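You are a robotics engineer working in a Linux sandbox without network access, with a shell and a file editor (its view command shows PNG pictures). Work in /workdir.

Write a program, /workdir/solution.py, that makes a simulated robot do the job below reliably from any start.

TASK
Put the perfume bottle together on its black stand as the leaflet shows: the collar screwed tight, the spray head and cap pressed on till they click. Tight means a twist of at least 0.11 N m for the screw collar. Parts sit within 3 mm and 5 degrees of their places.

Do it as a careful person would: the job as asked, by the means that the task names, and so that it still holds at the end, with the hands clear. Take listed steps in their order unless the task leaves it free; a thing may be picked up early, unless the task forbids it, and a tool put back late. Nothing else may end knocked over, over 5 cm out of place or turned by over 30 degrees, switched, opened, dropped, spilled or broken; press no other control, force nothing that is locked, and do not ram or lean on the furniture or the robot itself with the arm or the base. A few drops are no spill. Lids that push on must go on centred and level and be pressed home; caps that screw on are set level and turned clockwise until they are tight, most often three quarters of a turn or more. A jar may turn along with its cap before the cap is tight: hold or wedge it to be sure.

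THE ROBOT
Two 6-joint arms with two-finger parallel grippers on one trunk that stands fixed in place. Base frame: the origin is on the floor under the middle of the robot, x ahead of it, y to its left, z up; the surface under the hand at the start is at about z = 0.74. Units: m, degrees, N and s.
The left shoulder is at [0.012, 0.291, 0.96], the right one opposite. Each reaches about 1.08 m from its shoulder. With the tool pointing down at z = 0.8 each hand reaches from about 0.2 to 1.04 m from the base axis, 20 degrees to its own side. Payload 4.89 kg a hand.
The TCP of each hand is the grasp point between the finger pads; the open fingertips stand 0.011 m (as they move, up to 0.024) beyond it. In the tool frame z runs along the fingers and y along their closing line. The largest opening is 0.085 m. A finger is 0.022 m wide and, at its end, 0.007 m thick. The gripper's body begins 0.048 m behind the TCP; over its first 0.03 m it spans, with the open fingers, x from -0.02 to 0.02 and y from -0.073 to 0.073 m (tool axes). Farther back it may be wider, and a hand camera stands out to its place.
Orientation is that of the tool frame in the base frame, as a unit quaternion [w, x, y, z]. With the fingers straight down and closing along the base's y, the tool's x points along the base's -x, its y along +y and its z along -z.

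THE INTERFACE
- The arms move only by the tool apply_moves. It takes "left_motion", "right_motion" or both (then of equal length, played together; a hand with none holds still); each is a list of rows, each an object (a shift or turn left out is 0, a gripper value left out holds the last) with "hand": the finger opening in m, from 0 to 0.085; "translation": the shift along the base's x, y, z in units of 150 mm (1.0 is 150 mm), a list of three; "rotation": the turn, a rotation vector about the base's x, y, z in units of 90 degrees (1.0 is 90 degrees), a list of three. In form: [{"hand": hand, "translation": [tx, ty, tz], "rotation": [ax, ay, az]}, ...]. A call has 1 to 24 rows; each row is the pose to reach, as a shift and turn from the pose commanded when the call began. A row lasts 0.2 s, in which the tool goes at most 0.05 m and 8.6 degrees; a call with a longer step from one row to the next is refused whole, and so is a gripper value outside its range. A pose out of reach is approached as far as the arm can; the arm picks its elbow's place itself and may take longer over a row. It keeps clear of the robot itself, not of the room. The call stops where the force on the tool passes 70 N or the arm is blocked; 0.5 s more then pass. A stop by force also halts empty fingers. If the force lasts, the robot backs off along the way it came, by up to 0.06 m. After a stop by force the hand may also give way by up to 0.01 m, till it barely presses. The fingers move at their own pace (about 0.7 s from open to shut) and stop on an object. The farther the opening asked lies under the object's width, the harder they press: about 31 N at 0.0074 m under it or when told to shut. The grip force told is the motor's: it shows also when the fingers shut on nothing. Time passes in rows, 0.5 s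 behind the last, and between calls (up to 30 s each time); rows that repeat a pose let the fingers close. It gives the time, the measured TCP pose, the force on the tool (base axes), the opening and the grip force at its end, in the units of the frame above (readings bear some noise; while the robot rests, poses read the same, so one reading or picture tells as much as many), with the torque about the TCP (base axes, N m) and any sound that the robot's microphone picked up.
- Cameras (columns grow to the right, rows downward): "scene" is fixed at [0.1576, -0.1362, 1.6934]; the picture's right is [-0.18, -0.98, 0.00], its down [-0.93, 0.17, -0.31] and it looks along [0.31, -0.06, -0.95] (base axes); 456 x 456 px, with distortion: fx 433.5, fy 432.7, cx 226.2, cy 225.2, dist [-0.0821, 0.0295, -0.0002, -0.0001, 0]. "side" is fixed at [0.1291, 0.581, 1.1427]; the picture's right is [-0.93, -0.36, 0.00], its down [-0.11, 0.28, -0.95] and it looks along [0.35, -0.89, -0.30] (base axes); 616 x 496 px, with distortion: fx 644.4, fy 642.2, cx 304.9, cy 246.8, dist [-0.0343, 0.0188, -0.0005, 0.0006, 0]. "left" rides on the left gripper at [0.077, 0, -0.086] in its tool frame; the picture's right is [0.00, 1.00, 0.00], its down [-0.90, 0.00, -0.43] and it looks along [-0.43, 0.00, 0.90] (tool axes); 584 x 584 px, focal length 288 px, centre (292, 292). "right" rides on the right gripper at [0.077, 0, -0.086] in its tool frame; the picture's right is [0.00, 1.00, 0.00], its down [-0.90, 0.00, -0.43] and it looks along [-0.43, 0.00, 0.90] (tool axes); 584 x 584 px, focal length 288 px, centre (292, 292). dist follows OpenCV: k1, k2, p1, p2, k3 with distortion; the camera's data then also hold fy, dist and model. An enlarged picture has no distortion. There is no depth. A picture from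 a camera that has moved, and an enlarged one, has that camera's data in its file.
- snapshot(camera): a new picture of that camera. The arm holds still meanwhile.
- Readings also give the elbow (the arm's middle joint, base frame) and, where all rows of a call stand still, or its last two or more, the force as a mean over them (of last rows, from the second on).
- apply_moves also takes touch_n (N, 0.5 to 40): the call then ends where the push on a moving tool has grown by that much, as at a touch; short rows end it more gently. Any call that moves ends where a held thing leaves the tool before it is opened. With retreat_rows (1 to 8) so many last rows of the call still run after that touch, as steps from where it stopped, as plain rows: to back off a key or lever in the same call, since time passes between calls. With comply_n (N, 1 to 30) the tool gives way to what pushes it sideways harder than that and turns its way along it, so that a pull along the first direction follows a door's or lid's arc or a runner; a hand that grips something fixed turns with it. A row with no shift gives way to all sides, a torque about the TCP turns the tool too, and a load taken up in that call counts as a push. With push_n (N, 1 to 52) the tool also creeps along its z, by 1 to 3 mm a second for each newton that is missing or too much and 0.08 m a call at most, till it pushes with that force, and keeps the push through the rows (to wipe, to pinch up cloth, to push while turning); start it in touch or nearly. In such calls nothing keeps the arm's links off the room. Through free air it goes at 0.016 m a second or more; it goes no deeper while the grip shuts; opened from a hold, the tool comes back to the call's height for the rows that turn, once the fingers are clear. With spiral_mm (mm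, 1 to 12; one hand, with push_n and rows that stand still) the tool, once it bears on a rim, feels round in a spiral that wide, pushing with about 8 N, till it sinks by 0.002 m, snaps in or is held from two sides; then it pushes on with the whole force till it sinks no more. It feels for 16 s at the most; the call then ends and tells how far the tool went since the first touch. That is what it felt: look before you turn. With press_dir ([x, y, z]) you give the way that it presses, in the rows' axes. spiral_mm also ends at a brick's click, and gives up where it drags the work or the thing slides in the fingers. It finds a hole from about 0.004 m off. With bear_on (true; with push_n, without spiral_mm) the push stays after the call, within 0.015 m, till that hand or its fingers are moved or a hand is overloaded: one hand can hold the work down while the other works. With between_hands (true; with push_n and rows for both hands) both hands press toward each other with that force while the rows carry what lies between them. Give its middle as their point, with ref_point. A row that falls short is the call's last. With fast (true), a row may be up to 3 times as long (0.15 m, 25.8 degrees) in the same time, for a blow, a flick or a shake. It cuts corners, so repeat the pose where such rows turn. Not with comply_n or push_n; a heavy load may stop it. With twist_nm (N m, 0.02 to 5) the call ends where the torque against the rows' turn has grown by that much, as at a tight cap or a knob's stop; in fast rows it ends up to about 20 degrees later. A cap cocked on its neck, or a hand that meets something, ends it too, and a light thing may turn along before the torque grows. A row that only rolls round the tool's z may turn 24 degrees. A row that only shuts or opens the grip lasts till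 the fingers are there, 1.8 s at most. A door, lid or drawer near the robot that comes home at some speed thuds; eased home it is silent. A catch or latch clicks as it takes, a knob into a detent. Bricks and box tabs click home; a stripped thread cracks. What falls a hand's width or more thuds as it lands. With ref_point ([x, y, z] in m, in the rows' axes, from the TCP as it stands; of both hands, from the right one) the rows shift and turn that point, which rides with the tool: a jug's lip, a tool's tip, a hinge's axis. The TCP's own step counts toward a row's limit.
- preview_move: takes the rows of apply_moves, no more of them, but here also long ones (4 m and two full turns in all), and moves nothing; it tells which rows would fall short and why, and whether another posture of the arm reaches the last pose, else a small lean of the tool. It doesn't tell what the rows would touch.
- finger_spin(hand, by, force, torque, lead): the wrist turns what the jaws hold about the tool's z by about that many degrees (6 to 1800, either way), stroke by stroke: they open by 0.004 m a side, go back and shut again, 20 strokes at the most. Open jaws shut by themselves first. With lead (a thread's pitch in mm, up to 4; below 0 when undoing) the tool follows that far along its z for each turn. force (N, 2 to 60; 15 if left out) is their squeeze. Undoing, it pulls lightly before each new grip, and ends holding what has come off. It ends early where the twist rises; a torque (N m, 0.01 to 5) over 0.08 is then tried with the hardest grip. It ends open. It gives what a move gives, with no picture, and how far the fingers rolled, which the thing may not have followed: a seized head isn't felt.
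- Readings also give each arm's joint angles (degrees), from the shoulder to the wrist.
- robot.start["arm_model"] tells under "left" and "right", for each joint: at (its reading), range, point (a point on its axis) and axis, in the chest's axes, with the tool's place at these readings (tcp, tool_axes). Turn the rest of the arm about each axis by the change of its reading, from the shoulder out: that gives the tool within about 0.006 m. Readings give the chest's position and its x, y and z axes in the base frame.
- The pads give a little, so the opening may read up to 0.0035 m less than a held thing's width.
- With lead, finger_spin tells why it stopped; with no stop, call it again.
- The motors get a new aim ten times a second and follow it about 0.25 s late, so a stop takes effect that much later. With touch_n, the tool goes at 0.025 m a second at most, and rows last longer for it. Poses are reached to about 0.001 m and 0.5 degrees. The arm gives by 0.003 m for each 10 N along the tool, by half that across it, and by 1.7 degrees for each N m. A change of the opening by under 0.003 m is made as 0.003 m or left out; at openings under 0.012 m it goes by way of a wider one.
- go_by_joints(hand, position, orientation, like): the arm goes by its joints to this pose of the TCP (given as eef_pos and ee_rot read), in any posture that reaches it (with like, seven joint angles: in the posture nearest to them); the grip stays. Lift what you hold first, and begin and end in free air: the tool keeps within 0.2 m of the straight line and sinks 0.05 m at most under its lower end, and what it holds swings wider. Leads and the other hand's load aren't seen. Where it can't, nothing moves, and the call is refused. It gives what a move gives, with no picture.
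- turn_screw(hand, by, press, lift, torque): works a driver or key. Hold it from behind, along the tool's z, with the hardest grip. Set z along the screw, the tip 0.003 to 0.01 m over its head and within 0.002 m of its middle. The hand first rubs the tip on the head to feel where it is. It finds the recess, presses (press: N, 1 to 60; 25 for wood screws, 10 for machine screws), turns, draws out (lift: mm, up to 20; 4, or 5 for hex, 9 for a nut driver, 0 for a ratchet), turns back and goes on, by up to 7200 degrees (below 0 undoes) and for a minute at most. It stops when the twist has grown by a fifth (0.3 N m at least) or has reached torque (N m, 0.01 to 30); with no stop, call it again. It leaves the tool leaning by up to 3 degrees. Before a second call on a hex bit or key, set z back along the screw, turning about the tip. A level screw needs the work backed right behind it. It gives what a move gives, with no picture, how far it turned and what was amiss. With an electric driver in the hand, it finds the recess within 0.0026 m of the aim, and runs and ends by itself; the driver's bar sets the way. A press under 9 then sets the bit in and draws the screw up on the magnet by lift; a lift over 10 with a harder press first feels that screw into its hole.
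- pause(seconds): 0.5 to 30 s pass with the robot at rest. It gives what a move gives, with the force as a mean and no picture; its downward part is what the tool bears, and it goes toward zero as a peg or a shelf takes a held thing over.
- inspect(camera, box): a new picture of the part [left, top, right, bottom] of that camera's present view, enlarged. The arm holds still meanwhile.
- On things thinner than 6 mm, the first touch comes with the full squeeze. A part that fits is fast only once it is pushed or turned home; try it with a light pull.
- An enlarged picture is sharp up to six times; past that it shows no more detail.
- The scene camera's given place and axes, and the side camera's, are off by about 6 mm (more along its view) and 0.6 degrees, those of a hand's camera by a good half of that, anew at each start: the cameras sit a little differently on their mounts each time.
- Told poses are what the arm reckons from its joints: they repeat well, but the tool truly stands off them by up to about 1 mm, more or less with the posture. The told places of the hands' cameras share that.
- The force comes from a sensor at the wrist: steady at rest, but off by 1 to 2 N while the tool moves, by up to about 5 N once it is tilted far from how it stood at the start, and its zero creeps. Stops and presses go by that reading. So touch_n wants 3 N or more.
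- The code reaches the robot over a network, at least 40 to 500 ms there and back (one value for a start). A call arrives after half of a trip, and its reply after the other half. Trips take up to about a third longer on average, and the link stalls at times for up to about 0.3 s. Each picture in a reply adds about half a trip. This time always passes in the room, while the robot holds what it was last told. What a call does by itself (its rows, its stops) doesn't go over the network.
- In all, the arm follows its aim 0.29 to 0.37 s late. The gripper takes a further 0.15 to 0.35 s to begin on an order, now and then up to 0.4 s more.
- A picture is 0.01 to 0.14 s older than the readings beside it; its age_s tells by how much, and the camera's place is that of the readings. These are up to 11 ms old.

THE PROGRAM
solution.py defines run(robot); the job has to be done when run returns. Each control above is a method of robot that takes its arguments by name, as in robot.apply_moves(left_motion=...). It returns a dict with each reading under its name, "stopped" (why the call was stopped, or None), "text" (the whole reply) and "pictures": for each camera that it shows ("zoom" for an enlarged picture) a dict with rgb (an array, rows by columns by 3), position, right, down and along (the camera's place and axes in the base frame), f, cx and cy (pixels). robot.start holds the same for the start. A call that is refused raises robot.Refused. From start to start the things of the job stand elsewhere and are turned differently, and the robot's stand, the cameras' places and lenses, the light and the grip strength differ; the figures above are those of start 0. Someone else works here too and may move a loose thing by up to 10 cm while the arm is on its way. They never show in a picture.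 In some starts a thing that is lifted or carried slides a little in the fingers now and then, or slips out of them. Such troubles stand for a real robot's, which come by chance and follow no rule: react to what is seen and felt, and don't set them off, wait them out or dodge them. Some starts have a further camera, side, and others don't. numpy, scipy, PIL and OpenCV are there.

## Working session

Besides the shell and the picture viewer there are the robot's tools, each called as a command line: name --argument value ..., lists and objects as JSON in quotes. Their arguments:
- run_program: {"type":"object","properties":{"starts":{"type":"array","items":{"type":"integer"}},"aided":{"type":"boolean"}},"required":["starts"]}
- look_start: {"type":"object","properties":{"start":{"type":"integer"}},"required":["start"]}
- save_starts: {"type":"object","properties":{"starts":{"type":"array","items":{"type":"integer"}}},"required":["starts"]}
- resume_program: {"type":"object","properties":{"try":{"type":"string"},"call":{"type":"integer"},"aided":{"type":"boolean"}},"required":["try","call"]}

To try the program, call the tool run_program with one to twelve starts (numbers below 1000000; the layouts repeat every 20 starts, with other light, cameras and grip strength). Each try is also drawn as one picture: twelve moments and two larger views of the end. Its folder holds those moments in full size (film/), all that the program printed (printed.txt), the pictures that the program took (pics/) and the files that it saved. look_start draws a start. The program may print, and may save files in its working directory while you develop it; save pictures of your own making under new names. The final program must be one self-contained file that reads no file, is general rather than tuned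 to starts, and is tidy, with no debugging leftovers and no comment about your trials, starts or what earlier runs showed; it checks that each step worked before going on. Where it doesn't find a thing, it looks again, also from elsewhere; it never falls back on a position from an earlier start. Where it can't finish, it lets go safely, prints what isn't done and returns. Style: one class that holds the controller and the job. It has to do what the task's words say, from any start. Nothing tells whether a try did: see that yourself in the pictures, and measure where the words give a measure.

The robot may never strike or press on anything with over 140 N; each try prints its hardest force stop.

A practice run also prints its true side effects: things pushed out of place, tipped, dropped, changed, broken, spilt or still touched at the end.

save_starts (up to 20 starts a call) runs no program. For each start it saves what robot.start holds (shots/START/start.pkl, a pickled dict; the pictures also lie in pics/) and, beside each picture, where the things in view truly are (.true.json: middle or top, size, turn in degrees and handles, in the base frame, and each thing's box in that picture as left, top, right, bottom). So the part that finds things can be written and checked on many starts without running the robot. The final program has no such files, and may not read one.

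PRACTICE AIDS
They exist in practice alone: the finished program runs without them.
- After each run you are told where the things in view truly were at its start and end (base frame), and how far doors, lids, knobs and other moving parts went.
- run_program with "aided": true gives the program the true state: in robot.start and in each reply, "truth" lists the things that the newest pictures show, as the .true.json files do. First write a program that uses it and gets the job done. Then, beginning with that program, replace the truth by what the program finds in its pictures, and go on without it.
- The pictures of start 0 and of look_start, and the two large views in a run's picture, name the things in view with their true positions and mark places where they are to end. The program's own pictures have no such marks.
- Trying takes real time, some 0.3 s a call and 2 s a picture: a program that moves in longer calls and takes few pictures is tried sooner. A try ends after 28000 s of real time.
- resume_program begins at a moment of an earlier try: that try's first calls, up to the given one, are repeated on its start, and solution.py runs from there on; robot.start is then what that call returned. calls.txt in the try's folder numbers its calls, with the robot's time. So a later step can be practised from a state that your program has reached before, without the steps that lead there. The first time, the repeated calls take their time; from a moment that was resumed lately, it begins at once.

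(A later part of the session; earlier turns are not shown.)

```bash
cd /workdir/dev; ls; wc -l p1_vision.py p2_ctrl.py; cat mk; cat h_base.py
```

```text
base0.py
cal0_left.pkl
cal0_right.pkl
ds.py
e1.py
e2.py
e3.py
e4.py
ed.py
final_029.py
geo.py
geo2.py
h_base.py
h_drop.py
h_press.py
h_scatter.py
h_slip.py
lg
mk
mkres.py
mont.py
odd.py
off.py
p1_v016.py
p1_v024.py
p1_vision.py
p2_ctrl.py
p2_old.py
p2_v016.py
p2_v024.py
p3_debug.py
pics.py
pl
show.py
sm
st.py
t1.py
t10.py
t11.py
t12.py
t13.py
t14.py
t15.py
t16.py
t17.py
t18.py
t19.py
t2.py
t20.py
t3.py
t4.py
t5.py
t6.py
t7.py
t8.py
t9.py
tl
tq.py
vis0.py
x1.py
x2.py
  594 p1_vision.py
  705 p2_ctrl.py
 1299 total
#!/bin/bash
# mk dev|final
cd /workdir/dev
if [ "$1" = final ]; then cat p1_vision.py p2_ctrl.py | grep -v '# dev$' > ../solution.py; else cat p1_vision.py p2_ctrl.py p3_debug.py $2 > ../solution.py; fi
python -m py_compile ../solution.py && wc -l ../solution.py

def _go(self):
    self.switch_to(HAND); _G['job']=self; _G['part']=PART; _exp(self)
BottleAssembler.assemble=_go
_init=BottleAssembler.__init__
def _dinit(self,robot):
    robot.start.update(robot.pause(seconds=0.5)); robot.start['pictures']={h:robot.snapshot(camera=h)['pictures'][h] for h in HANDS}; _init(self,robot)
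BottleAssembler.__init__=_dinit
```

```bash
cd /workdir/dev; sed -n 1,420p p2_ctrl.py
```

```text
HANDS = {"left": 1, "right": -1}
TABLE = 740
TABLE_FRONT = 200
THREAD_PITCH = 2
TIGHT = 0.11

# tray: where the part waits; rest: its foot's height there; tips and width: the fingertips'
# height over its foot and its width there; onto: the part that guides it; proud: how far over
# its seat it stops before it is screwed or pressed.
PARTS = {
    "flask": SimpleNamespace(tray="left", rest=4, tips=42, width=34, onto="stand", proud=0),
    "sleeve": SimpleNamespace(tray="left", rest=4, tips=30, width=43, onto="flask", proud=0),
    "plate": SimpleNamespace(tray="right", rest=11, tips=1, width=49.5, onto="flask", proud=0),
    "seal": SimpleNamespace(tray="left", rest=7, tips=6.7, width=16, onto="flask", proud=0),
    "pump": SimpleNamespace(tray="left", rest=10, tips=87.8, width=10, onto="seal", proud=0),
    "collar": SimpleNamespace(tray="right", rest=4, tips=4, width=24.5, onto="pump", proud=6),
    "band": SimpleNamespace(tray="right", rest=4, tips=1, width=35.8, onto="collar", proud=0),
    "head": SimpleNamespace(tray="right", rest=4, tips=1.5, width=13, onto="pump", proud=6),
    "cap": SimpleNamespace(tray="right", rest=4, tips=14, width=34, onto="collar", proud=1.4),
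}

# What the trays have under some of the parts.
RESTS = {"plate": "rails", "seal": "ring", "pump": "holder"}


class BottleAssembler:
    """Works with one hand at a time while the other waits at the side."""

    def __init__(self, robot):
        self.robot = robot
        self.state = robot.start
        self.lens, self.mount = {}, {}
        for hand in HANDS:
            self.switch_to(hand)
            view = make_view(robot.start["pictures"][hand], TABLE)
            self.lens[hand], self.mount[hand] = view["lens"], inv(self.pose()) @ view["camera"]
        self.load = None
        self.load_width = 0
        self.clicked = False
        self.middle = None
        self.stand = None
        self.trays = {}
        self.fixtures = {}
        self.waiting = {}
        self.snags = []
        self.built = ["stand"]

    # Moving

    def switch_to(self, hand):
        self.hand = hand
        self.aim = self.pose()

    def reading(self, name):
        return self.state[f"{self.hand}_{name}"]

    def pose(self):
        w, x, y, z = self.reading("ee_rot")
        turn = Rotation.from_quat([x, y, z, w]) * Rotation.from_quat([0, 1, 0, 0])
        position = np.array(self.reading("eef_pos")) * 1000 - (0, 0, TABLE)
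        return frame(position, turn.as_rotvec(degrees=True))

    def opening(self):
        return self.reading("opening") * 1000

    def holding(self):
        return self.load is not None and self.opening() > max(2, self.load_width - 2.5)

    def call(self, control, **arguments):
        reply = getattr(self.robot, control)(**arguments)
        self.state = {**self.state, **reply}
        heard = reply["text"].partition("heard:")[2]
        self.clicked |= "snap" in heard or "click" in heard
        return reply

    def move(self, *targets, opening=None, step=45, **options):
        """Goes through the targets and tells whether it got there without a stop."""
        path = [self.aim]
        for target in targets + targets[-1:] * ("touch_n" not in options):
            start = path[-1]
            change = coordinates(target) - coordinates(start)
            count = int(max(norm(change[:3]) / step, norm(change[3:]) / 7.5)) + 1
            path += [blend(start, target, row / count) for row in range(1, count + 1)]
        for poses in np.array_split(path[1:], (len(path) + 22) // 24):
            start, end = self.aim, poses[-1]
            rows = rows_for(start, poses)
            if opening is not None:
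                rows[0]["hand"] = min(opening, 85) / 1000
            reply = self.call("apply_moves", **{self.hand + "_motion": rows}, **options)
            stopped, reached = reply["stopped"] or "out of reach" in reply["text"], self.pose()
            if "push_n" in options:
                self.aim = at_height(reached if stopped else end,
                                     reached[2, 3] - 0.3 * self.reading("force")[2])
            elif stopped and "touch_n" in options:
                line, gone = (end - start)[:3, 3], (reached - start)[:3, 3]
                self.aim = blend(start, end, gone @ line / (line @ line + 1e-9))
            else:
                self.aim = reached if stopped else blend(end, reached, 0.15)
            if stopped:
                return False
        return True

    def reaches(self, *poses):
        """Whether the arm can come down through these poses."""
        rows = rows_for(self.aim, [raised(poses[0], 90), raised(poses[0], 30), *poses])
        return "fall short" not in self.robot.preview_move(**{self.hand + "_motion": rows})["text"]

    def grip(self, opening):
        self.call("apply_moves", **{self.hand + "_motion": [{"hand": min(opening, 85) / 1000}]})

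    def release(self):
        self.grip(self.opening() + 9)
        self.load = None

    def twist(self, axis, *angles, **options):
        """Turns about an upright axis through these angles, counted from where the hand is."""
        local = frame(-axis[:3, 3]) @ self.aim
        yaws = np.concatenate([np.linspace(start, end, int(abs(end - start) / 7.4) + 2)[1:]
                               for start, end in zip((0,) + angles, angles)])
        return self.move(*(level(axis[:3, 3], yaw) @ local for yaw in yaws), **options)

    def travel(self, target, opening=None):
        """Goes to the target by way of a height that clears the work."""
        now = self.pose()
        below = norm(self.load[1][:3, 3]) if self.load else 24
        height = max(max(self.top(), 112) + 20 + below, now[2, 3], target[2, 3])
        lift = at_height(now, min(height, now[2, 3] + 12)), at_height(now, height)
        if height > now[2, 3] + 3 and not self.move(*lift):
            return False
        return self.move(at_height(target, height), target, opening=opening)

    def hover(self, name, pose):
        """Takes the open hand to a pose by the part, or as far over it as keeps it clear."""
        while self.room(pose, 85, name) < 5:
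            pose = raised(pose, 10)
        self.travel(pose, opening=85)

    def park(self):
        self.travel(level(self.middle + (-50, 440 * HANDS[self.hand], 250)), opening=85)

    def use(self, hand):
        if hand != self.hand:
            self.park()
            self.switch_to(hand)

    def use_hand_for(self, point):
        """Changes hands if the point is well over on the other side."""
        if HANDS[self.hand] * (point[1] - self.middle[1]) < -110:
            self.use("left" if self.hand == "right" else "right")

    # What is known of the table

    def top(self):
        return max(SEAT[name] + size_of(name)[1] for name in self.built)

    def things(self, apart_from):
        """Lists (name, pose) of the known things."""
        things = [("tray", tray) for tray in self.trays.values()]
        things += [*self.waiting.items(), *self.fixtures.items(), *self.snags]
        things += [(name, raised(self.stand, SEAT[name])) for name in self.built]
        return [thing for thing in things if thing[0] != apart_from]

    def room(self, pose, opening, apart_from):
        """How near a hand at this pose comes to the known things."""
        points = carry(pose, hand_points(opening))
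        return min(clearance(*thing, points).min() for thing in self.things(apart_from))

    def floor_under(self, point):
        """The point of the table or of a tray's floor below this one."""
        inside = any(distance("tray", tray, (*point[:2], 2)) < 0 for tray in self.trays.values())
        return np.array((*point[:2], 4 * inside))

    def free_spots(self, apart_from):
        """Places on the table in front of the work, the one farthest from everything first."""
        return sorted((self.middle + (x, y, 0) for x in (-145, -95, -45) for y in (-70, 0, 70)),
                      key=lambda spot: max(size_of(name)[0] - norm(spot[:2] - place[:2, 3])
                                           for name, place in self.things(apart_from)))

    # Seeing

    def look(self, points, margin):
        """An enlarged view of these points from the hand's camera."""
        camera, lens = self.pose() @ self.mount[self.hand], self.lens[self.hand]
        wide, size = {"camera": camera, "lens": lens}, 2 * lens[0, 2]
        pixels = project(wide, points)
        spare = margin / min(pixel_size(wide, point) for point in points)
        low, high = np.clip((pixels.min(0) - spare, pixels.max(0) + spare), 0, size)
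        half = max(40, (high - low).max() / 2)
        centre = np.clip((low + high) / 2, half, size - half)
        box = [int(edge) for edge in (*(centre - half), *(centre + half))]
        view = make_view(self.call("inspect", camera=self.hand, box=box)["pictures"]["zoom"])
        view.update(camera=self.pose() @ self.mount[self.hand], hand=self.pose(),
                    opening=self.opening(), load=self.load)
        return view

    def look_at(self, name, pose):
        radius, height = size_of(name)
        return self.look(carry(pose, [(0, 0, 0), (0, 0, height)]), 1.4 * radius + 8)

    def close_up(self, name, pose):
        """A view of an upright part from just over the place where it would be gripped."""
        _, grasp = self.plan_grasp(name, pose)
        self.hover(name, at_height(grasp.pose, pose[2, 3] + size_of(name)[1] + 40))
        return self.look_at(name, pose)

    def overview(self, spot):
        self.hover(None, level(spot + (30, 0, 220)))
        return self.look([spot], 150)

    def survey_table(self):
        """Finds the trays, the stand and the leaflet, moving the hands out of view if need be."""
        pictures = self.robot.start["pictures"]
        for _ in range(3):
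            view, scores = make_view(pictures["scene"], TABLE), {}
            for hand, side in HANDS.items():
                guesses = [level((x, side * y - 40, 0), yaw) for x in (400, 720) for y in (170, 490)
                           for yaw in range(-180, 0, 4)]
                scores[hand], self.trays[hand] = match(view, alone("tray"), guesses, 165)[0]
            middle = sum(tray[:3, 3] for tray in self.trays.values()) / 2
            guesses = [level(middle + (x, y, 0), yaw) for x in (-50, 50) for y in (-50, 50)
                       for yaw in range(-45, 45, 5)]
            scores["stand"], self.stand = match(view, alone("stand"), guesses, 52)[0]
            if min(scores.values()) > 0.48:
                break
            for hand, side in HANDS.items():
                self.switch_to(hand)
                self.move(frame((-30, 110 * side, 0)) @ self.aim)
            pictures = self.call("snapshot", camera="scene")["pictures"]
        else:
            raise RuntimeError("the trays and the stand were not found")
        self.middle = middle
        guesses = [level(middle + (200, 0, 132), yaw) @ frame(turn=(-120, 0, 0))
                   for yaw in range(-130, -49, 2)]
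        score, leaflet = match(view, alone("leaflet"), guesses, 200)[0]
        if score > 0.48:
            self.fixtures["leaflet"] = leaflet

    def calibrate(self):
        """Finds how the camera sits on the hand by looking at the stand from several sides."""
        told, free = self.mount[self.hand], (9, 9, 9, 1, 1, 3)
        for _ in range(4):
            views, sightings = [], []
            for turn, ahead, height in ((0, 30, 180), (0, 0, 78), (70, 0, 78), (-70, 0, 78),
                                        (0, 32, 78)):
                target = level(self.stand[:3, 3], turn) @ frame((ahead, 0, height))
                (self.move if views else self.travel)(target, opening=85)
                reach, spread = (14, 2) if views else (45, 8)
                depth = 20 if len(views) < 3 else 6
                view = self.look(carry(self.stand, [(0, 0, 20)]), 45 + reach)
                ray = carry(self.stand, (0, 0, 19)) - view["camera"][:3, 3]
                guesses = [frame(ray / norm(ray) * farther) @ pose
                           for farther in range(-depth, depth + 1, 2)
                           for pose in spun("stand", self.stand, spread, 2)]
                _, seen = match(view, alone("stand"), guesses, reach, free)[0]
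                score, seen = fit([view], alone("stand"), seen, free)
                views.append(view)
                sightings.append(seen)
                agreement, mount, stand = solve_mount(views, sightings, told, self.stand)
                if score < 0.4 or agreement < 0.48:
                    break
                self.mount[self.hand], self.stand = mount, stand
            else:
                return
            self.search_bottle()
        raise RuntimeError(f"the {self.hand} camera could not be checked against the stand")

    def survey(self, outward=0):
        """Looks down on the hand's tray, or so far outward of it, and notes where the parts wait."""
        spot = self.trays[self.hand][:3, 3] + (0, outward * HANDS[self.hand], 0)
        view = self.overview(spot)
        for spread, reach in () if outward else ((4, 40), (30, 110)):
            guesses = spun("tray", self.trays[self.hand], spread, 2)
            score, tray = match(view, alone("tray"), guesses, reach)[0]
            if score > 0.4:
                self.trays[self.hand] = tray
                break
        for name, part in PARTS.items():
            if part.tray != self.hand or name in self.built:
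                continue
            guesses = [guess for x, y in itertools.product(range(-105, 106, 70), repeat=2)
                       for guess in spun(name, level(spot + (x, y, part.rest)))]
            found = [pose for score, pose in match(view, waiting(name), guesses, 36)
                     if score > 0.42 and has_colour(view, name, pose)]
            if found:
                self.waiting[name] = found[0]
            elif name in self.waiting and abs(self.waiting[name][:2, 3] - spot[:2]).max() < 110:
                del self.waiting[name]
        if "pump" in self.waiting:
            self.fixtures["holder"] = at_height(self.waiting["pump"], 4)
        return view

    def find(self, name):
        """Gives the pose of a waiting part, measured from close by."""
        part = PARTS[name]
        self.use(part.tray)
        for outward in (0, 170, 0):
            overview = self.survey(outward)
            if name not in self.waiting:
                continue
            pose = self.waiting[name]
            view, found = self.close_up(name, pose), []
            for z in {part.rest, self.floor_under(pose[:3, 3])[2]}:
                score, seen = match(view, waiting(name), spun(name, at_height(pose, z), 3, 3), 8)[0]
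                agreement = match(overview, waiting(name), [seen], 0.5)[0][0]
                found.append((score + agreement, score, seen))
            _, score, pose = best_first(found)[0]
            if score > 0.42:
                return pose
            del self.waiting[name]
        return self.trace(name, self.trays[part.tray][:3, 3])

    def trace(self, name, near):
        """Gives the pose of a stray part, however it lies."""
        if name in ("seal", "pump") and RESTS[name] in self.fixtures:
            # It may have fallen back into its place.
            self.use(PARTS[name].tray)
            rest = self.fixtures[RESTS[name]]
            home = at_height(rest, PARTS[name].rest)
            model = alone(name) + [(RESTS[name], inv(home) @ rest, False)]
            view = self.close_up(name, home)
            score, pose = match(view, model, [home], 12)[0]
            if score > 0.48 and has_colour(view, name, pose):
                return pose
        examined = []
        for point in self.suspects(name, near):
            if sum(norm(point - earlier) < 15 for earlier in examined) < 2:
                examined.append(point)
                score, pose = self.examine(name, point)
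                if score > 0.38:
                    return pose
        raise RuntimeError(f"the {name} was not found")

    def suspects(self, name, near):
        """Searches the table outward from a point and yields places where the part may lie."""
        spots = [self.middle + (x, y, 0) for x in (-110, 50) for y in range(-340, 341, 170)]
        for spot in [near * (1, 1, 0)] + sorted(spots, key=lambda spot: norm(spot - near)):
            self.use_hand_for(spot)
            points = oddities(self.overview(spot), self.things(name), spot, span_of(name))
            points = [point for point in points if point[0] > self.middle[0] - TABLE_FRONT]
            for point in sorted(points[:3], key=lambda point: norm((point - near)[:2])):
                yield self.floor_under(point)
        # It may also hang askew in the holder or on the bottle.
        if name == "pump" and "holder" in self.fixtures:
            yield carry(self.fixtures["holder"], (0, 0, 78))
        for height in (16, 8) if name == "flask" else (90, 80, 100):
            yield carry(self.stand, (0, 0, height))

    def examine(self, name, point):
        """Looks at what may be the part from three sides; gives (score, pose) for how it lies."""
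        self.use_hand_for(point)
        views = []
        for yaw, back in ((80, 40), (-80, 40), (0, 10)):
            self.hover(name, level(point, yaw) @ frame((-back, 0, 120)))
            views.append(self.look([point, middle_of(name, level(point))], span_of(name) + 23))
        return identify(views, name, point)

    def measure_load(self):
        """Sees how the part lies in the fingers and tells whether it is still there."""
        if not self.holding():
            return False
        name, held = self.load
        view = self.look_at(name, self.pose() @ held)
        pads = view["hand"] @ frame((0, 0, -15))
        slid = [view["hand"] @ raised(held, -slide) for slide in np.arange(0, 14, 0.7)]
        score, pose = match(view, alone(name), slid, 0.3, (0.4, 0.4, 1, 0.5, 2, 0.5), pads)[0]
        steady = fit([view], alone(name), slid[0], (1, 0.5, 0.4, 0.5, 2, 0.5), pads, 1)
        if steady[0] > score - 0.06:
            score, pose = steady
        if score < 0.5:
            tipped = [pads @ frame(turn=(0, tilt, 0)) @ inv(pads) @ guess
                      for tilt in range(-24, 25, 3) for guess in slid[::3]]
            other = match(view, alone(name), tipped, 9, (2, 0.5, 2, 0.5, 3, 0.5), pads)[0]
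            if other[0] > score + 0.08:
                score, pose = other
        self.load = name, inv(view["hand"]) @ pose
        return score > 0.3

    def locate_bottle(self, coming=None):
        """Measures the bottle's place, with or without the coming part, and gives the view."""
        models = [stacked("stand", self.built, self.built)]
        top = self.top()
        lowest = np.clip(top - 35, 20, 80)
        if coming:
            foot = SEAT[coming] + PARTS[coming].proud
            models.append(models[0] + [(coming, frame((0, 0, foot)), False)])
            top = max(top, foot + size_of(coming)[1])
        view = self.look(carry(self.stand, [(0, 0, lowest), (0, 0, top)]), 45 if lowest < 30 else 34)
        score, stand = best_first(match(view, model, spun("stand", self.stand, 12, 2), 8)[0]
                                  for model in models)[0]
        if score < 0.35:
            return None
        self.stand = level(stand[:3, 3], wrap(yaw_of(stand), 90))
        return view

    def search_bottle(self):
        """Looks for the bottle from higher up, round the place where it was last seen."""
        model = stacked("stand", self.built, self.built)
        for shift in ((0, 0, 0), (-80, 0, 0), (0, 90, 0), (0, -90, 0)):
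            spot = self.stand[:3, 3] + shift
            self.travel(level(spot + (20, 0, 215 + self.top() / 2)))
            view = self.look([spot, spot + (0, 0, self.top())], 150)
            guesses = [pose for x, y in itertools.product(range(-100, 101, 50), repeat=2)
                       for pose in spun("stand", level(spot + (x, y, 0)), step=4)]
            score, stand = match(view, model, guesses, 26)[0]
            if score > 0.33:
                self.stand = stand
                return
        raise RuntimeError("the stand was not found")

    def check(self, name):
        """Looks at the bottle and gives the pose of the part on it, or None."""
        above = max(self.top(), SEAT[name] + size_of(name)[1] + 10) + 30
        for back in (30, 10, 45):
            self.travel(self.stand @ frame((-back, 0, above)), opening=85)
            view = self.locate_bottle(name)
            if view is None:
                self.search_bottle()
                continue
```

```bash
cd /workdir/dev; sed -n 420,705p p2_ctrl.py
```

```text
                continue
            guesses = [raised(self.stand, SEAT[name] + rise) for rise in np.arange(-2, 20, 0.7)]
            score, pose = match(view, stacked(name, self.built), guesses, 0.3,
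                                (0.3, 0.5, 2, 1, 1, 2))[0]
            if score > 0.4 and has_colour(view, name, pose):
                return pose
        return None

    # Picking up

    def plan_grasp(self, name, pose):
        """The (room, grasp) from above that leaves the most room round the fingers."""
        part = PARTS[name]
        point = carry(pose, (0, 0, part.tips + finger_reach(part.width)))
        yaw = wrap(yaw_of(self.trays[part.tray] if is_round(name) else pose), 90)
        plans = []
        for turn, spare in itertools.product(range(-90, 91, 15 if is_round(name) else 90), (10, 5)):
            grasp = Grasp(level(point, yaw + turn), part.width, part.width + spare)
            room = min(4, self.room(grasp.pose, grasp.opening, name))
            merit = room + spare / 5 - abs(turn) / 100 - 9 * (abs(yaw + turn) > 110)
            plans.append((merit, room, grasp))
        return best_first(plans)[0][1:]

    def take(self, name, pose, grasp):
        """Shuts the fingers round the part; if they meet something else, notes where."""
        self.move(grasp.pose, touch_n=5)
        if self.pose()[2, 3] < grasp.pose[2, 3] + 1.5:
            if grasp.opening > grasp.width + 6:
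                self.grip(grasp.width + 3)
            self.grip(0)
            if abs(self.opening() - grasp.width) < 1.6:
                held = inv(self.pose()) @ pose
                self.load = name, frame(held[:3, 3] * (1, 0, 1), (0, pitch_of(held), 0))
                self.load_width = self.opening()
                self.waiting.pop(name, None)
                return True
        tips = [(0, side * (grasp.width / 2 + 7), -finger_reach(grasp.width)) for side in (1, -1)]
        self.snags += [("snag", raised(level(tip), -8)) for tip in carry(self.pose(), tips)]
        self.grip(max(grasp.opening, self.opening() + 4))
        return False

    def pick(self, name, pose):
        """Takes an upright part from above and tells whether that worked."""
        part, (_, grasp) = PARTS[name], self.plan_grasp(name, pose)
        self.move(at_height(grasp.pose, self.pose()[2, 3]),
                  at_height(grasp.pose, pose[2, 3] + size_of(name)[1] + 30), opening=grasp.opening)
        if not self.take(name, pose, grasp):
            return False
        if not self.measure_load():
            self.release()
            return False
        if name in RESTS and abs(pose[2, 3] - part.rest) < 0.5:
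            place = level(self.floor_under(pose[:3, 3]), yaw_of(self.trays[part.tray]))
            self.fixtures.setdefault(RESTS[name], place)
        self.move(raised(grasp.pose, 90 if name == "pump" else 10), step=10)
        return True

    def rearrange(self, name, pose):
        """Moves a toppled or hemmed-in part to a free place, turning it towards upright.

        Gives the point near which it then lies.
        """
        for _, grasp in regrips(name, pose):
            way = [grasp.pose @ frame((0, 0, back)) for back in (0, 12, 35)]
            if (all(self.room(step, grasp.opening, name) > 1 for step in way + [raised(way[-1], 40)])
                    and self.reaches(*way[::-1])):
                break
        else:
            print("NO REGRIP", name)  # dev
            self.snags = []
            return middle_of(name, pose)
        print("REGRIP", name, round(_, 1), _P(grasp.pose), _P(inv(grasp.pose) @ pose))  # dev
        if self.travel(way[-1], opening=grasp.opening) and self.take(name, pose, grasp):
            self.set_down()
        return carry(self.pose(), (0, 0, -20))

    def set_down(self):
        """Sets the held part on a free spot of the table, or an upright pump in its holder."""
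        name, held = self.load
        target, spots, approach = landing(name, held), self.free_spots(name)[:3], 12
        if name == "pump" and tilt_of(target) < 1:
            spots, approach = [self.fixtures["holder"][:3, 3] + (0, 0, 16)], 90
            self.move(raised(self.aim, 30), step=10)
            self.measure_load()
        low = target @ inv(self.load[1])
        low = raised(low, max(-2, 1 - carry(low, hand_points(self.opening()))[:, 2].min()))
        ways = [level(spot, yaw * HANDS[self.hand]) @ low for spot in spots for yaw in (90, 60, 0)]
        low = next((way for way in ways if self.room(way, self.opening() + 9, name) > 1
                    and self.reaches(way)), ways[0])
        if self.travel(raised(low, approach)):
            self.move(low, step=3, touch_n=4)
        elif self.holding():
            self.move(at_height(self.aim, 20), step=10, touch_n=4)
        self.release()

    def fetch(self, name, near):
        """Takes the part from its tray or, if it has gone astray, from near a point."""
        for attempt in range(12):
            pose = self.find(name) if near is None else self.trace(name, near)
            if tilt_of(pose) > 7 or self.plan_grasp(name, pose)[0] < 0:
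                near = self.rearrange(name, pose)
            elif self.pick(name, pose):
                self.snags = []
                return
            elif attempt:
                near = pose[:3, 3]
        raise RuntimeError(f"the {name} could not be picked up")

    # Fitting

    def put(self, name):
        """Sets the held part on the bottle, unless it is lost on the way."""
        part, top = PARTS[name], self.top()
        for _ in range(5):
            if self.holding():
                self.travel(self.stand @ frame((32, 0, top + 18)) @ inv(self.load[1]))
            if not self.holding():
                return
            view = self.locate_bottle()
            if view is None:
                self.search_bottle()
                continue
            if not self.measure_load():
                continue
            _, guide = fit([view], stacked(part.onto, self.built),
                           raised(self.stand, SEAT[part.onto]), (0.5, 0.5, 0.01, 0.01, 0.01, 1),
                           start=0.5)
            axis = at_height(guide, 0)
            lowest = axis @ inv(self.load[1])
            seat = raised(lowest, SEAT[name] + part.proud)
            if self.move(raised(lowest, top + 15), raised(lowest, top + 8)):
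                self.move(raised(seat, -4), step=2, touch_n=6)
            gap = self.work_in(axis, seat, 20 if is_round(name) else 1.5)
            if gap < np.clip(top - SEAT[name] - part.proud - 3, 1, 9) or not self.holding():
                return
            self.move(raised(lowest, top + 8), step=5)
        raise RuntimeError(f"the {name} does not go on")

    def work_in(self, axis, seat, swing):
        """Twists a part that catches to and fro under a light push; gives the gap that is left."""
        for force in (8, 10, 12, 13, 14):
            gap = (self.pose() - seat)[2, 3]
            print("GAP", _G["part"], *np.round((self.pose() - seat)[[2, 0, 1], 3], 1))  # dev
            if gap < 1 or gap > 8 and force > 10 or not self.holding():
                break
            self.twist(axis, -swing, swing, 0, push_n=force)
        return (self.pose() - seat)[2, 3]

    def grip_collar(self, collar, yaw):
        """Takes the collar on the neck with the hand turned to this yaw; gives the idle torque."""
        width, foot = PARTS["collar"].width, max(collar[2, 3], SEAT["collar"])
        grasp = level((*collar[:2, 3], foot + 8.5 + finger_reach(width)), yaw)
        self.move(at_height(grasp, self.pose()[2, 3]), grasp, opening=width + 9, step=8)
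        idle = self.reading("moment")[2]
        self.grip(0)
        return idle

    def run_down(self, collar):
        """Turns the collar down its thread, stroke by stroke, until it resists."""
        for stroke in range(10):
            self.grip_collar(raised(collar, -stroke * THREAD_PITCH * 160 / 360), 75)
            free = self.twist(collar, -160, push_n=11, twist_nm=0.08)
            self.release()
            if not free:
                return

    def tighten(self, collar, push):
        """Twists the collar, pressing down so that the stand stays put; gives the torque held."""
        idle, torques = self.grip_collar(collar, 65), [0] * 6
        for _ in range(17):
            self.twist(collar, -6, -6, push_n=push)
            torques = sorted(torques + [self.reading("moment")[2] - idle])
            print("torque", round(self.reading("moment")[2] - idle, 2))  # dev
            if torques[-2] > TIGHT + 0.055 or torques[-6] > TIGHT + 0.025:
                break
        self.release()
        return torques[-2]

    def screw(self, collar):
        for push, margin in ((12, 0.045), (14, 0.035), (15, 0.025), (13, 0.015)):
            self.run_down(collar)
            collar = self.check("collar")
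            if collar is None:
                break
            if collar[2, 3] > SEAT["collar"] + 2.2:
                # It has caught part of the way down: ease it back before going on.
                self.grip_collar(collar, -75)
                self.twist(collar, 150, push_n=8)
                self.release()
            elif self.tighten(collar, push) > TIGHT + margin:
                return
        raise RuntimeError("the collar could not be screwed tight")

    def bear_down(self, forces, swing):
        """Pushes ever harder, twisting to and fro and giving way sideways, until there is a click."""
        idle, lowest = np.array(self.reading("force")), self.pose()[2, 3] - 8
        for force in forces:
            eased = frame((self.reading("force") - idle) * (0.3, 0.3, 0)) @ self.aim
            self.move(*(eased @ level((0, 0, 0), swing * way) for way in (0, 1, -1, 0, 0)),
                      push_n=force)
            if self.clicked or self.pose()[2, 3] < lowest:
                break
        print("CLICK", _G["part"] + "H" * bool(swing), self.clicked, force)  # dev

    def press(self, name, pose):
        """Presses the part home with the fingertips, unless it has clicked home already."""
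        for _ in range(4):
            if self.clicked and pose[2, 3] < SEAT[name] + 2.5:
                return
            top = level(carry(pose, (0, 0, size_of(name)[1] + finger_reach(0))), yaw_of(self.stand))
            # Tips that stand a little apart keep the small head level.
            opening = 8 if name == "head" else 0
            self.move(raised(top, 12), opening=opening)
            self.grip(opening)
            self.move(raised(top, -4), step=1.5, touch_n=4)
            self.bear_down(range(12, 53, 5), 0)
            self.move(raised(top, 10), step=5)
            pose = self.check(name)
            if pose is None:
                break
        raise RuntimeError(f"the {name} did not click home")

    # The job

    def place(self, name):
        """Brings the part onto the bottle and gives its pose there."""
        pose = last_held_at = None
        for _ in range(6):
            if pose is None:
                self.fetch(name, last_held_at)
            if self.load or self.pick(name, pose):
                self.clicked = False
                self.put(name)
                if name == "head" and self.holding():
                    # Let go on the stem's tip, it could spring off.
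                    self.bear_down(range(8, int(0.8 * self.reading("gripper_force")), 2), 20)
                self.release()
            last_held_at = self.pose()[:3, 3]
            pose = self.check(name)
            if pose is not None and pose[2, 3] < SEAT[name] + PARTS[name].proud + 1.7:
                return pose
        raise RuntimeError(f"the {name} could not be set in place")

    def assemble(self):
        self.survey_table()
        self.switch_to("left")
        for hand in ("right", "left"):
            self.use(hand)
            self.calibrate()
            self.survey()
        # The trays now show how far off the scene camera was.
        error = self.middle - sum(tray[:3, 3] for tray in self.trays.values()) / 2
        self.middle -= error
        if "leaflet" in self.fixtures:
            self.fixtures["leaflet"][:3, 3] -= error
        for name in PARTS:
            pose = self.place(name)
            if name == "collar":
                self.screw(pose)
            elif name in ("head", "cap"):
                self.press(name, pose)
            self.built.append(name)

    def withdraw(self):
        """Sets down whatever is still held and takes the hand clear of the work."""
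        self.aim = self.pose()
        if self.holding():
            self.set_down()
        self.release()
        if self.middle is not None:
            self.park()

    def work(self):
        for stage in (self.assemble, self.withdraw):
            try:
                stage()
            except (RuntimeError, self.robot.Refused) as trouble:
                print(_tb.format_exc())  # dev
                print(f"Stopped: {trouble}.")
        missing = [name for name in PARTS if name not in self.built]
        if missing:
            print(f"Not done: {', '.join(missing)}.")


def run(robot):
    BottleAssembler(robot).work()
```

```bash
cd /workdir/dev; cat p3_debug.py; ls /workdir; ls /workdir/tries 2>/dev/null | tail -12; cat lg sm tl
```

```text
# ---- development only ----
import pickle as _pk, traceback as _tb
np.set_printoptions(suppress=True, linewidth=200)
_N={'perfume stand':'stand','glass flask':'flask','lacquer sleeve':'sleeve','square shoulder plate':'plate','neck seal':'seal','pump with its dip tube':'pump','neck band':'band','screw collar':'collar','spray head':'head','round perfume cap':'cap','bottle tray':'tray_l','trim tray':'tray_r','perfume leaflet':'leaflet'}
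_G={'n':0,'T':{},'in':0}
_LOG=open('log.txt','w',buffering=1); _print=print
def print(*a): _print(' '.join(' '.join(str(x).split()) for x in a).replace('[ ','['),file=_LOG)
def _say(*a): print(*a); _print(*a)
def _P(T): return 'None' if T is None else str(T.round()) if T.ndim==1 else f"{np.round(T[:3,3],2)} {np.round(turn_of(T),1)}"
def _truth(r):
    ch=[]
    for t in r.get('truth') or []:
        n=_N.get(t['name'])
        if n:
            v=(round(t['centre'][0]*1000),round(t['centre'][1]*1000),round(t['foot_top_z'][0]*1000-740),round(t['foot_top_z'][1]*1000-740),round(t['yaw']),round(t['tilt']))
            o=_G.setdefault('S',{}).get(n)
            if o is None or abs(np.array(o)-v).max()>1 or (n==_G.get('part') and o!=v): ch.append(f'{n}{v}'.replace(' ','')); _G['S'][n]=v
            _G['T'][n]=v
    if ch: print('TRUE',*ch)
_call=BottleAssembler.call
def _dcall(self,control,**a):
    r=_call(self,control,**a); _G['n']+=1; h=self.hand; _G['job']=self
    if control in('inspect','snapshot'):
        print(f"#{_G['n']} {control} {h}", r['text'].partition('heard:')[2][:30])
    else:
        p=self.pose(); o=' '.join(f'{k}={v}' for k,v in a.items() if not k.endswith('motion') and k!='hand')
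        extra=[l for l in r['text'].split('\n') if l and not l.startswith(('left_','right_','chest','t:','left joints','right joints','truth','stops so far'))]
        extra=' | '.join(extra).replace("the force on the tool changed by as much as was asked; the commanded pose now lies on the row's line, as far along as the tool got",'TOUCH')
        print(f"#{_G['n']} {control[:2]} {h[0]} n{len(a.get(h+'_motion',[]))} t{r['t']}",np.round(p[:3,3],1),np.round(coordinates(p)[[4,5,3]],1),'F',r[h+'_force'],'Mz',r[h+'_moment'][2],'o',round(r[h+'_opening']*1000,1),round(r[h+'_gripper_force']),o,extra[:320])
    _truth(r)
    return r
BottleAssembler.call=_dcall
def _save(view):
    if 'id' not in view: view['id']=_G['n']; view['fits']=[]
    d={q:view[q] for q in view if q not in('smooth','fields','rgb')}; d['truth']=dict(_G['T']); d['part']=_G.get('part')
    if 'job' in _G and _G['job'].middle is not None: d['things']=_G['job'].things(_G.get('part')); d['middle']=_G['job'].middle
    if 'jpg' not in view: d['jpg']=view['jpg']=cv2.imencode('.jpg',view['rgb'],[cv2.IMWRITE_JPEG_QUALITY,96,cv2.IMWRITE_JPEG_SAMPLING_FACTOR,cv2.IMWRITE_JPEG_SAMPLING_FACTOR_444])[1]
    _pk.dump(d,open(f"v{view['id']:03d}.pkl",'wb'))
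_look=BottleAssembler.look
def _dlook(self,*a):
    v=_look(self,*a); v['asked']=a; _save(v); return v
BottleAssembler.look=_dlook
def _note(kind,view,model,pose,s,T,say=True):
    if say: print(' ',kind,model[0][0],len(model),round(s,2),_P(T))
    if 'id' not in view: _save(view)
    view['fits'].append((model,pose,T,s)); _save(view)
_fit=fit; _match=match; _solve=solve_mount
def fit(views,model,pose,*a,**k):
    s,T=_fit(views,model,pose,*a,**k)
    if not _G['in']:
        for view in views: _note('fit',view,model,pose,s,T,view is views[0])
    return s,T
def match(view,model,guesses,*a,**k):
    _G['in']+=1; r=_match(view,model,guesses,*a,**k); _G['in']-=1
    _note('match',view,model,guesses[0],*r[0]); return r
def solve_mount(v,s,told,stand):
    r=_solve(v,s,told,stand); each=[round(_fit([dict(w,camera=w['hand']@r[1])],alone('stand'),r[2],[.01]*6)[0],2) for w in v]
    print('MOUNT',len(s),_P(inv(told)@r[1]),*each,'|',round(r[0],2)); return r
def _wrap(name):
    f=getattr(BottleAssembler,name,None)
    if f is None: return
    def g(self,*a,**k):
        if name=='place': _G['part']=a[0]
        _G['in']+=name=='examine'
        r=f(self,*a,**k)
        _G['in']-=name=='examine'
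        w=a[0] if a and isinstance(a[0],str) else ''
        x=''
        if name=='measure_load' and self.load: w=self.hand; x=self.load[0]+' '+_P(self.load[1])
        if name=='check' and r is not None: x=f"rise {r[2,3]-SEAT[w]:.1f} off {np.round((r-self.stand)[:2,3],1)}"
        if name in('check','find','trace'): x+=f" true {_G['T'].get(w)}"
        print('>>',name,w,_P(r) if isinstance(r,np.ndarray) else (f'{r[0]:.2f} mid{middle_of(w,r[1]).round(1)} tilt {tilt_of(r[1]):.0f}' if name=='examine' else r),x); return r
    setattr(BottleAssembler,name,g)
for _m in 'place find pick put check measure_load screw press tighten trace examine rearrange take set_down'.split(): _wrap(_m)
_run=run
def run(robot):
    _truth(robot.start)
    try: _run(robot)
    except Exception: print(_tb.format_exc()); _print(_tb.format_exc()[-400:])
    _print('calls',_G['n'],'built',len(_G['job'].built)-1)
__pycache__
dev
pics
runs
shots
solution.py
start0
#!/bin/bash
# lg RUN from to [width]
f=/workdir/runs/${1/_/_start}/log.txt
awk -v a=$2 -v b=$3 '/^#[0-9]/{n=substr($1,2)+0} n>=a&&n<=b' $f | cut -c1-${4:-200}
#!/usr/bin/env python3
"""sm RUNNO : one summary per start"""
import sys,glob,re
for d in sorted(glob.glob(f'/workdir/runs/{sys.argv[1]}_start*'),key=lambda d:int(d.split('start')[1])):
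    L=open(d+'/log.txt').read().split('\n'); out=[]; n=0; tq=[]; last={}
    for l in L:
        w=l.split()
        if l.startswith('#'):
            n=int(w[0][1:])
            if "thud" in l and not (out and "DROP" in out[-1]): out.append(f"THUD#{n}")
            m=re.search(r'(stopped[^|]*|out of reach)',l)
            if m and 'TOUCH' not in l and 'torque grew' not in l: out.append(f'[#{n} {m[0][:90]}]')
        elif l.startswith('GAP'):
            if abs(float(w[2]))>1: out.append(f'gap:{w[1]}{w[2]}#{n}')
        elif l.startswith('MOUNT 5'): out.append('cal'+w[-1])
        elif l.startswith(">> rearrange"): out.append(f"rearr:{w[2]}#{n}")
        elif l.startswith(("FETCHED","NO REGRIP")): out.append(w[0])
        elif l.startswith("DROP"): out.append(f"\n   DROP:{w[1]}#{n}")
        elif l.startswith(">> examine"): out.append(f"ex{w[3]}/{w[-1]}")
        elif l.startswith(">> trace"): out.append(f"(true {w[-1]}")
        elif l.startswith('torque'): tq.append(float(w[1]))
        elif l.startswith('>> screw'): out.append('tq%s'%sorted(tq)[-3:])
        elif l.startswith('CLICK'): out.append(w[1]+w[-1] if w[2]=='True' else w[1]+'-NOCLICK')
        elif l.startswith('>> check') and 'None true' in l: out.append(f'NOCHECK:{w[2]}#{n}')
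        elif l.startswith('>>') and 'False' in l: out.append(f'{w[1]}:{w[2]}:False#{n}')
        elif l.startswith('>> measure_load'):
            v=[float(x) for x in re.findall(r'-?\d+\.\d*',l)]
            if w[4] in last:
                dv=[round(a-b,1) for a,b in zip(v,last[w[4]])]
                if max(abs(x) for x in dv)>1.3: out.append(f'slid:{w[4]}(x{dv[0]} z{dv[2]} r{dv[4]})#{n}')
            last[w[4]]=v
        elif 'Error' in l and not 'raise' in l or 'Refused' in l: out.append(l[-120:])
        elif l.startswith(('Traceback','Not done')): out.append(l[-90:])
    print(d.split('/')[-1],n,' '.join(out))
#!/bin/bash
cd /workdir/runs; for d in $1_*; do echo $d $(for n in flask sleeve plate seal pump collar band head cap; do grep -o " $n([-0-9,]*)" $d/log.txt | tail -1 | awk -F, '{print $3"/"$6}' | tr -d ')'; done); done
```

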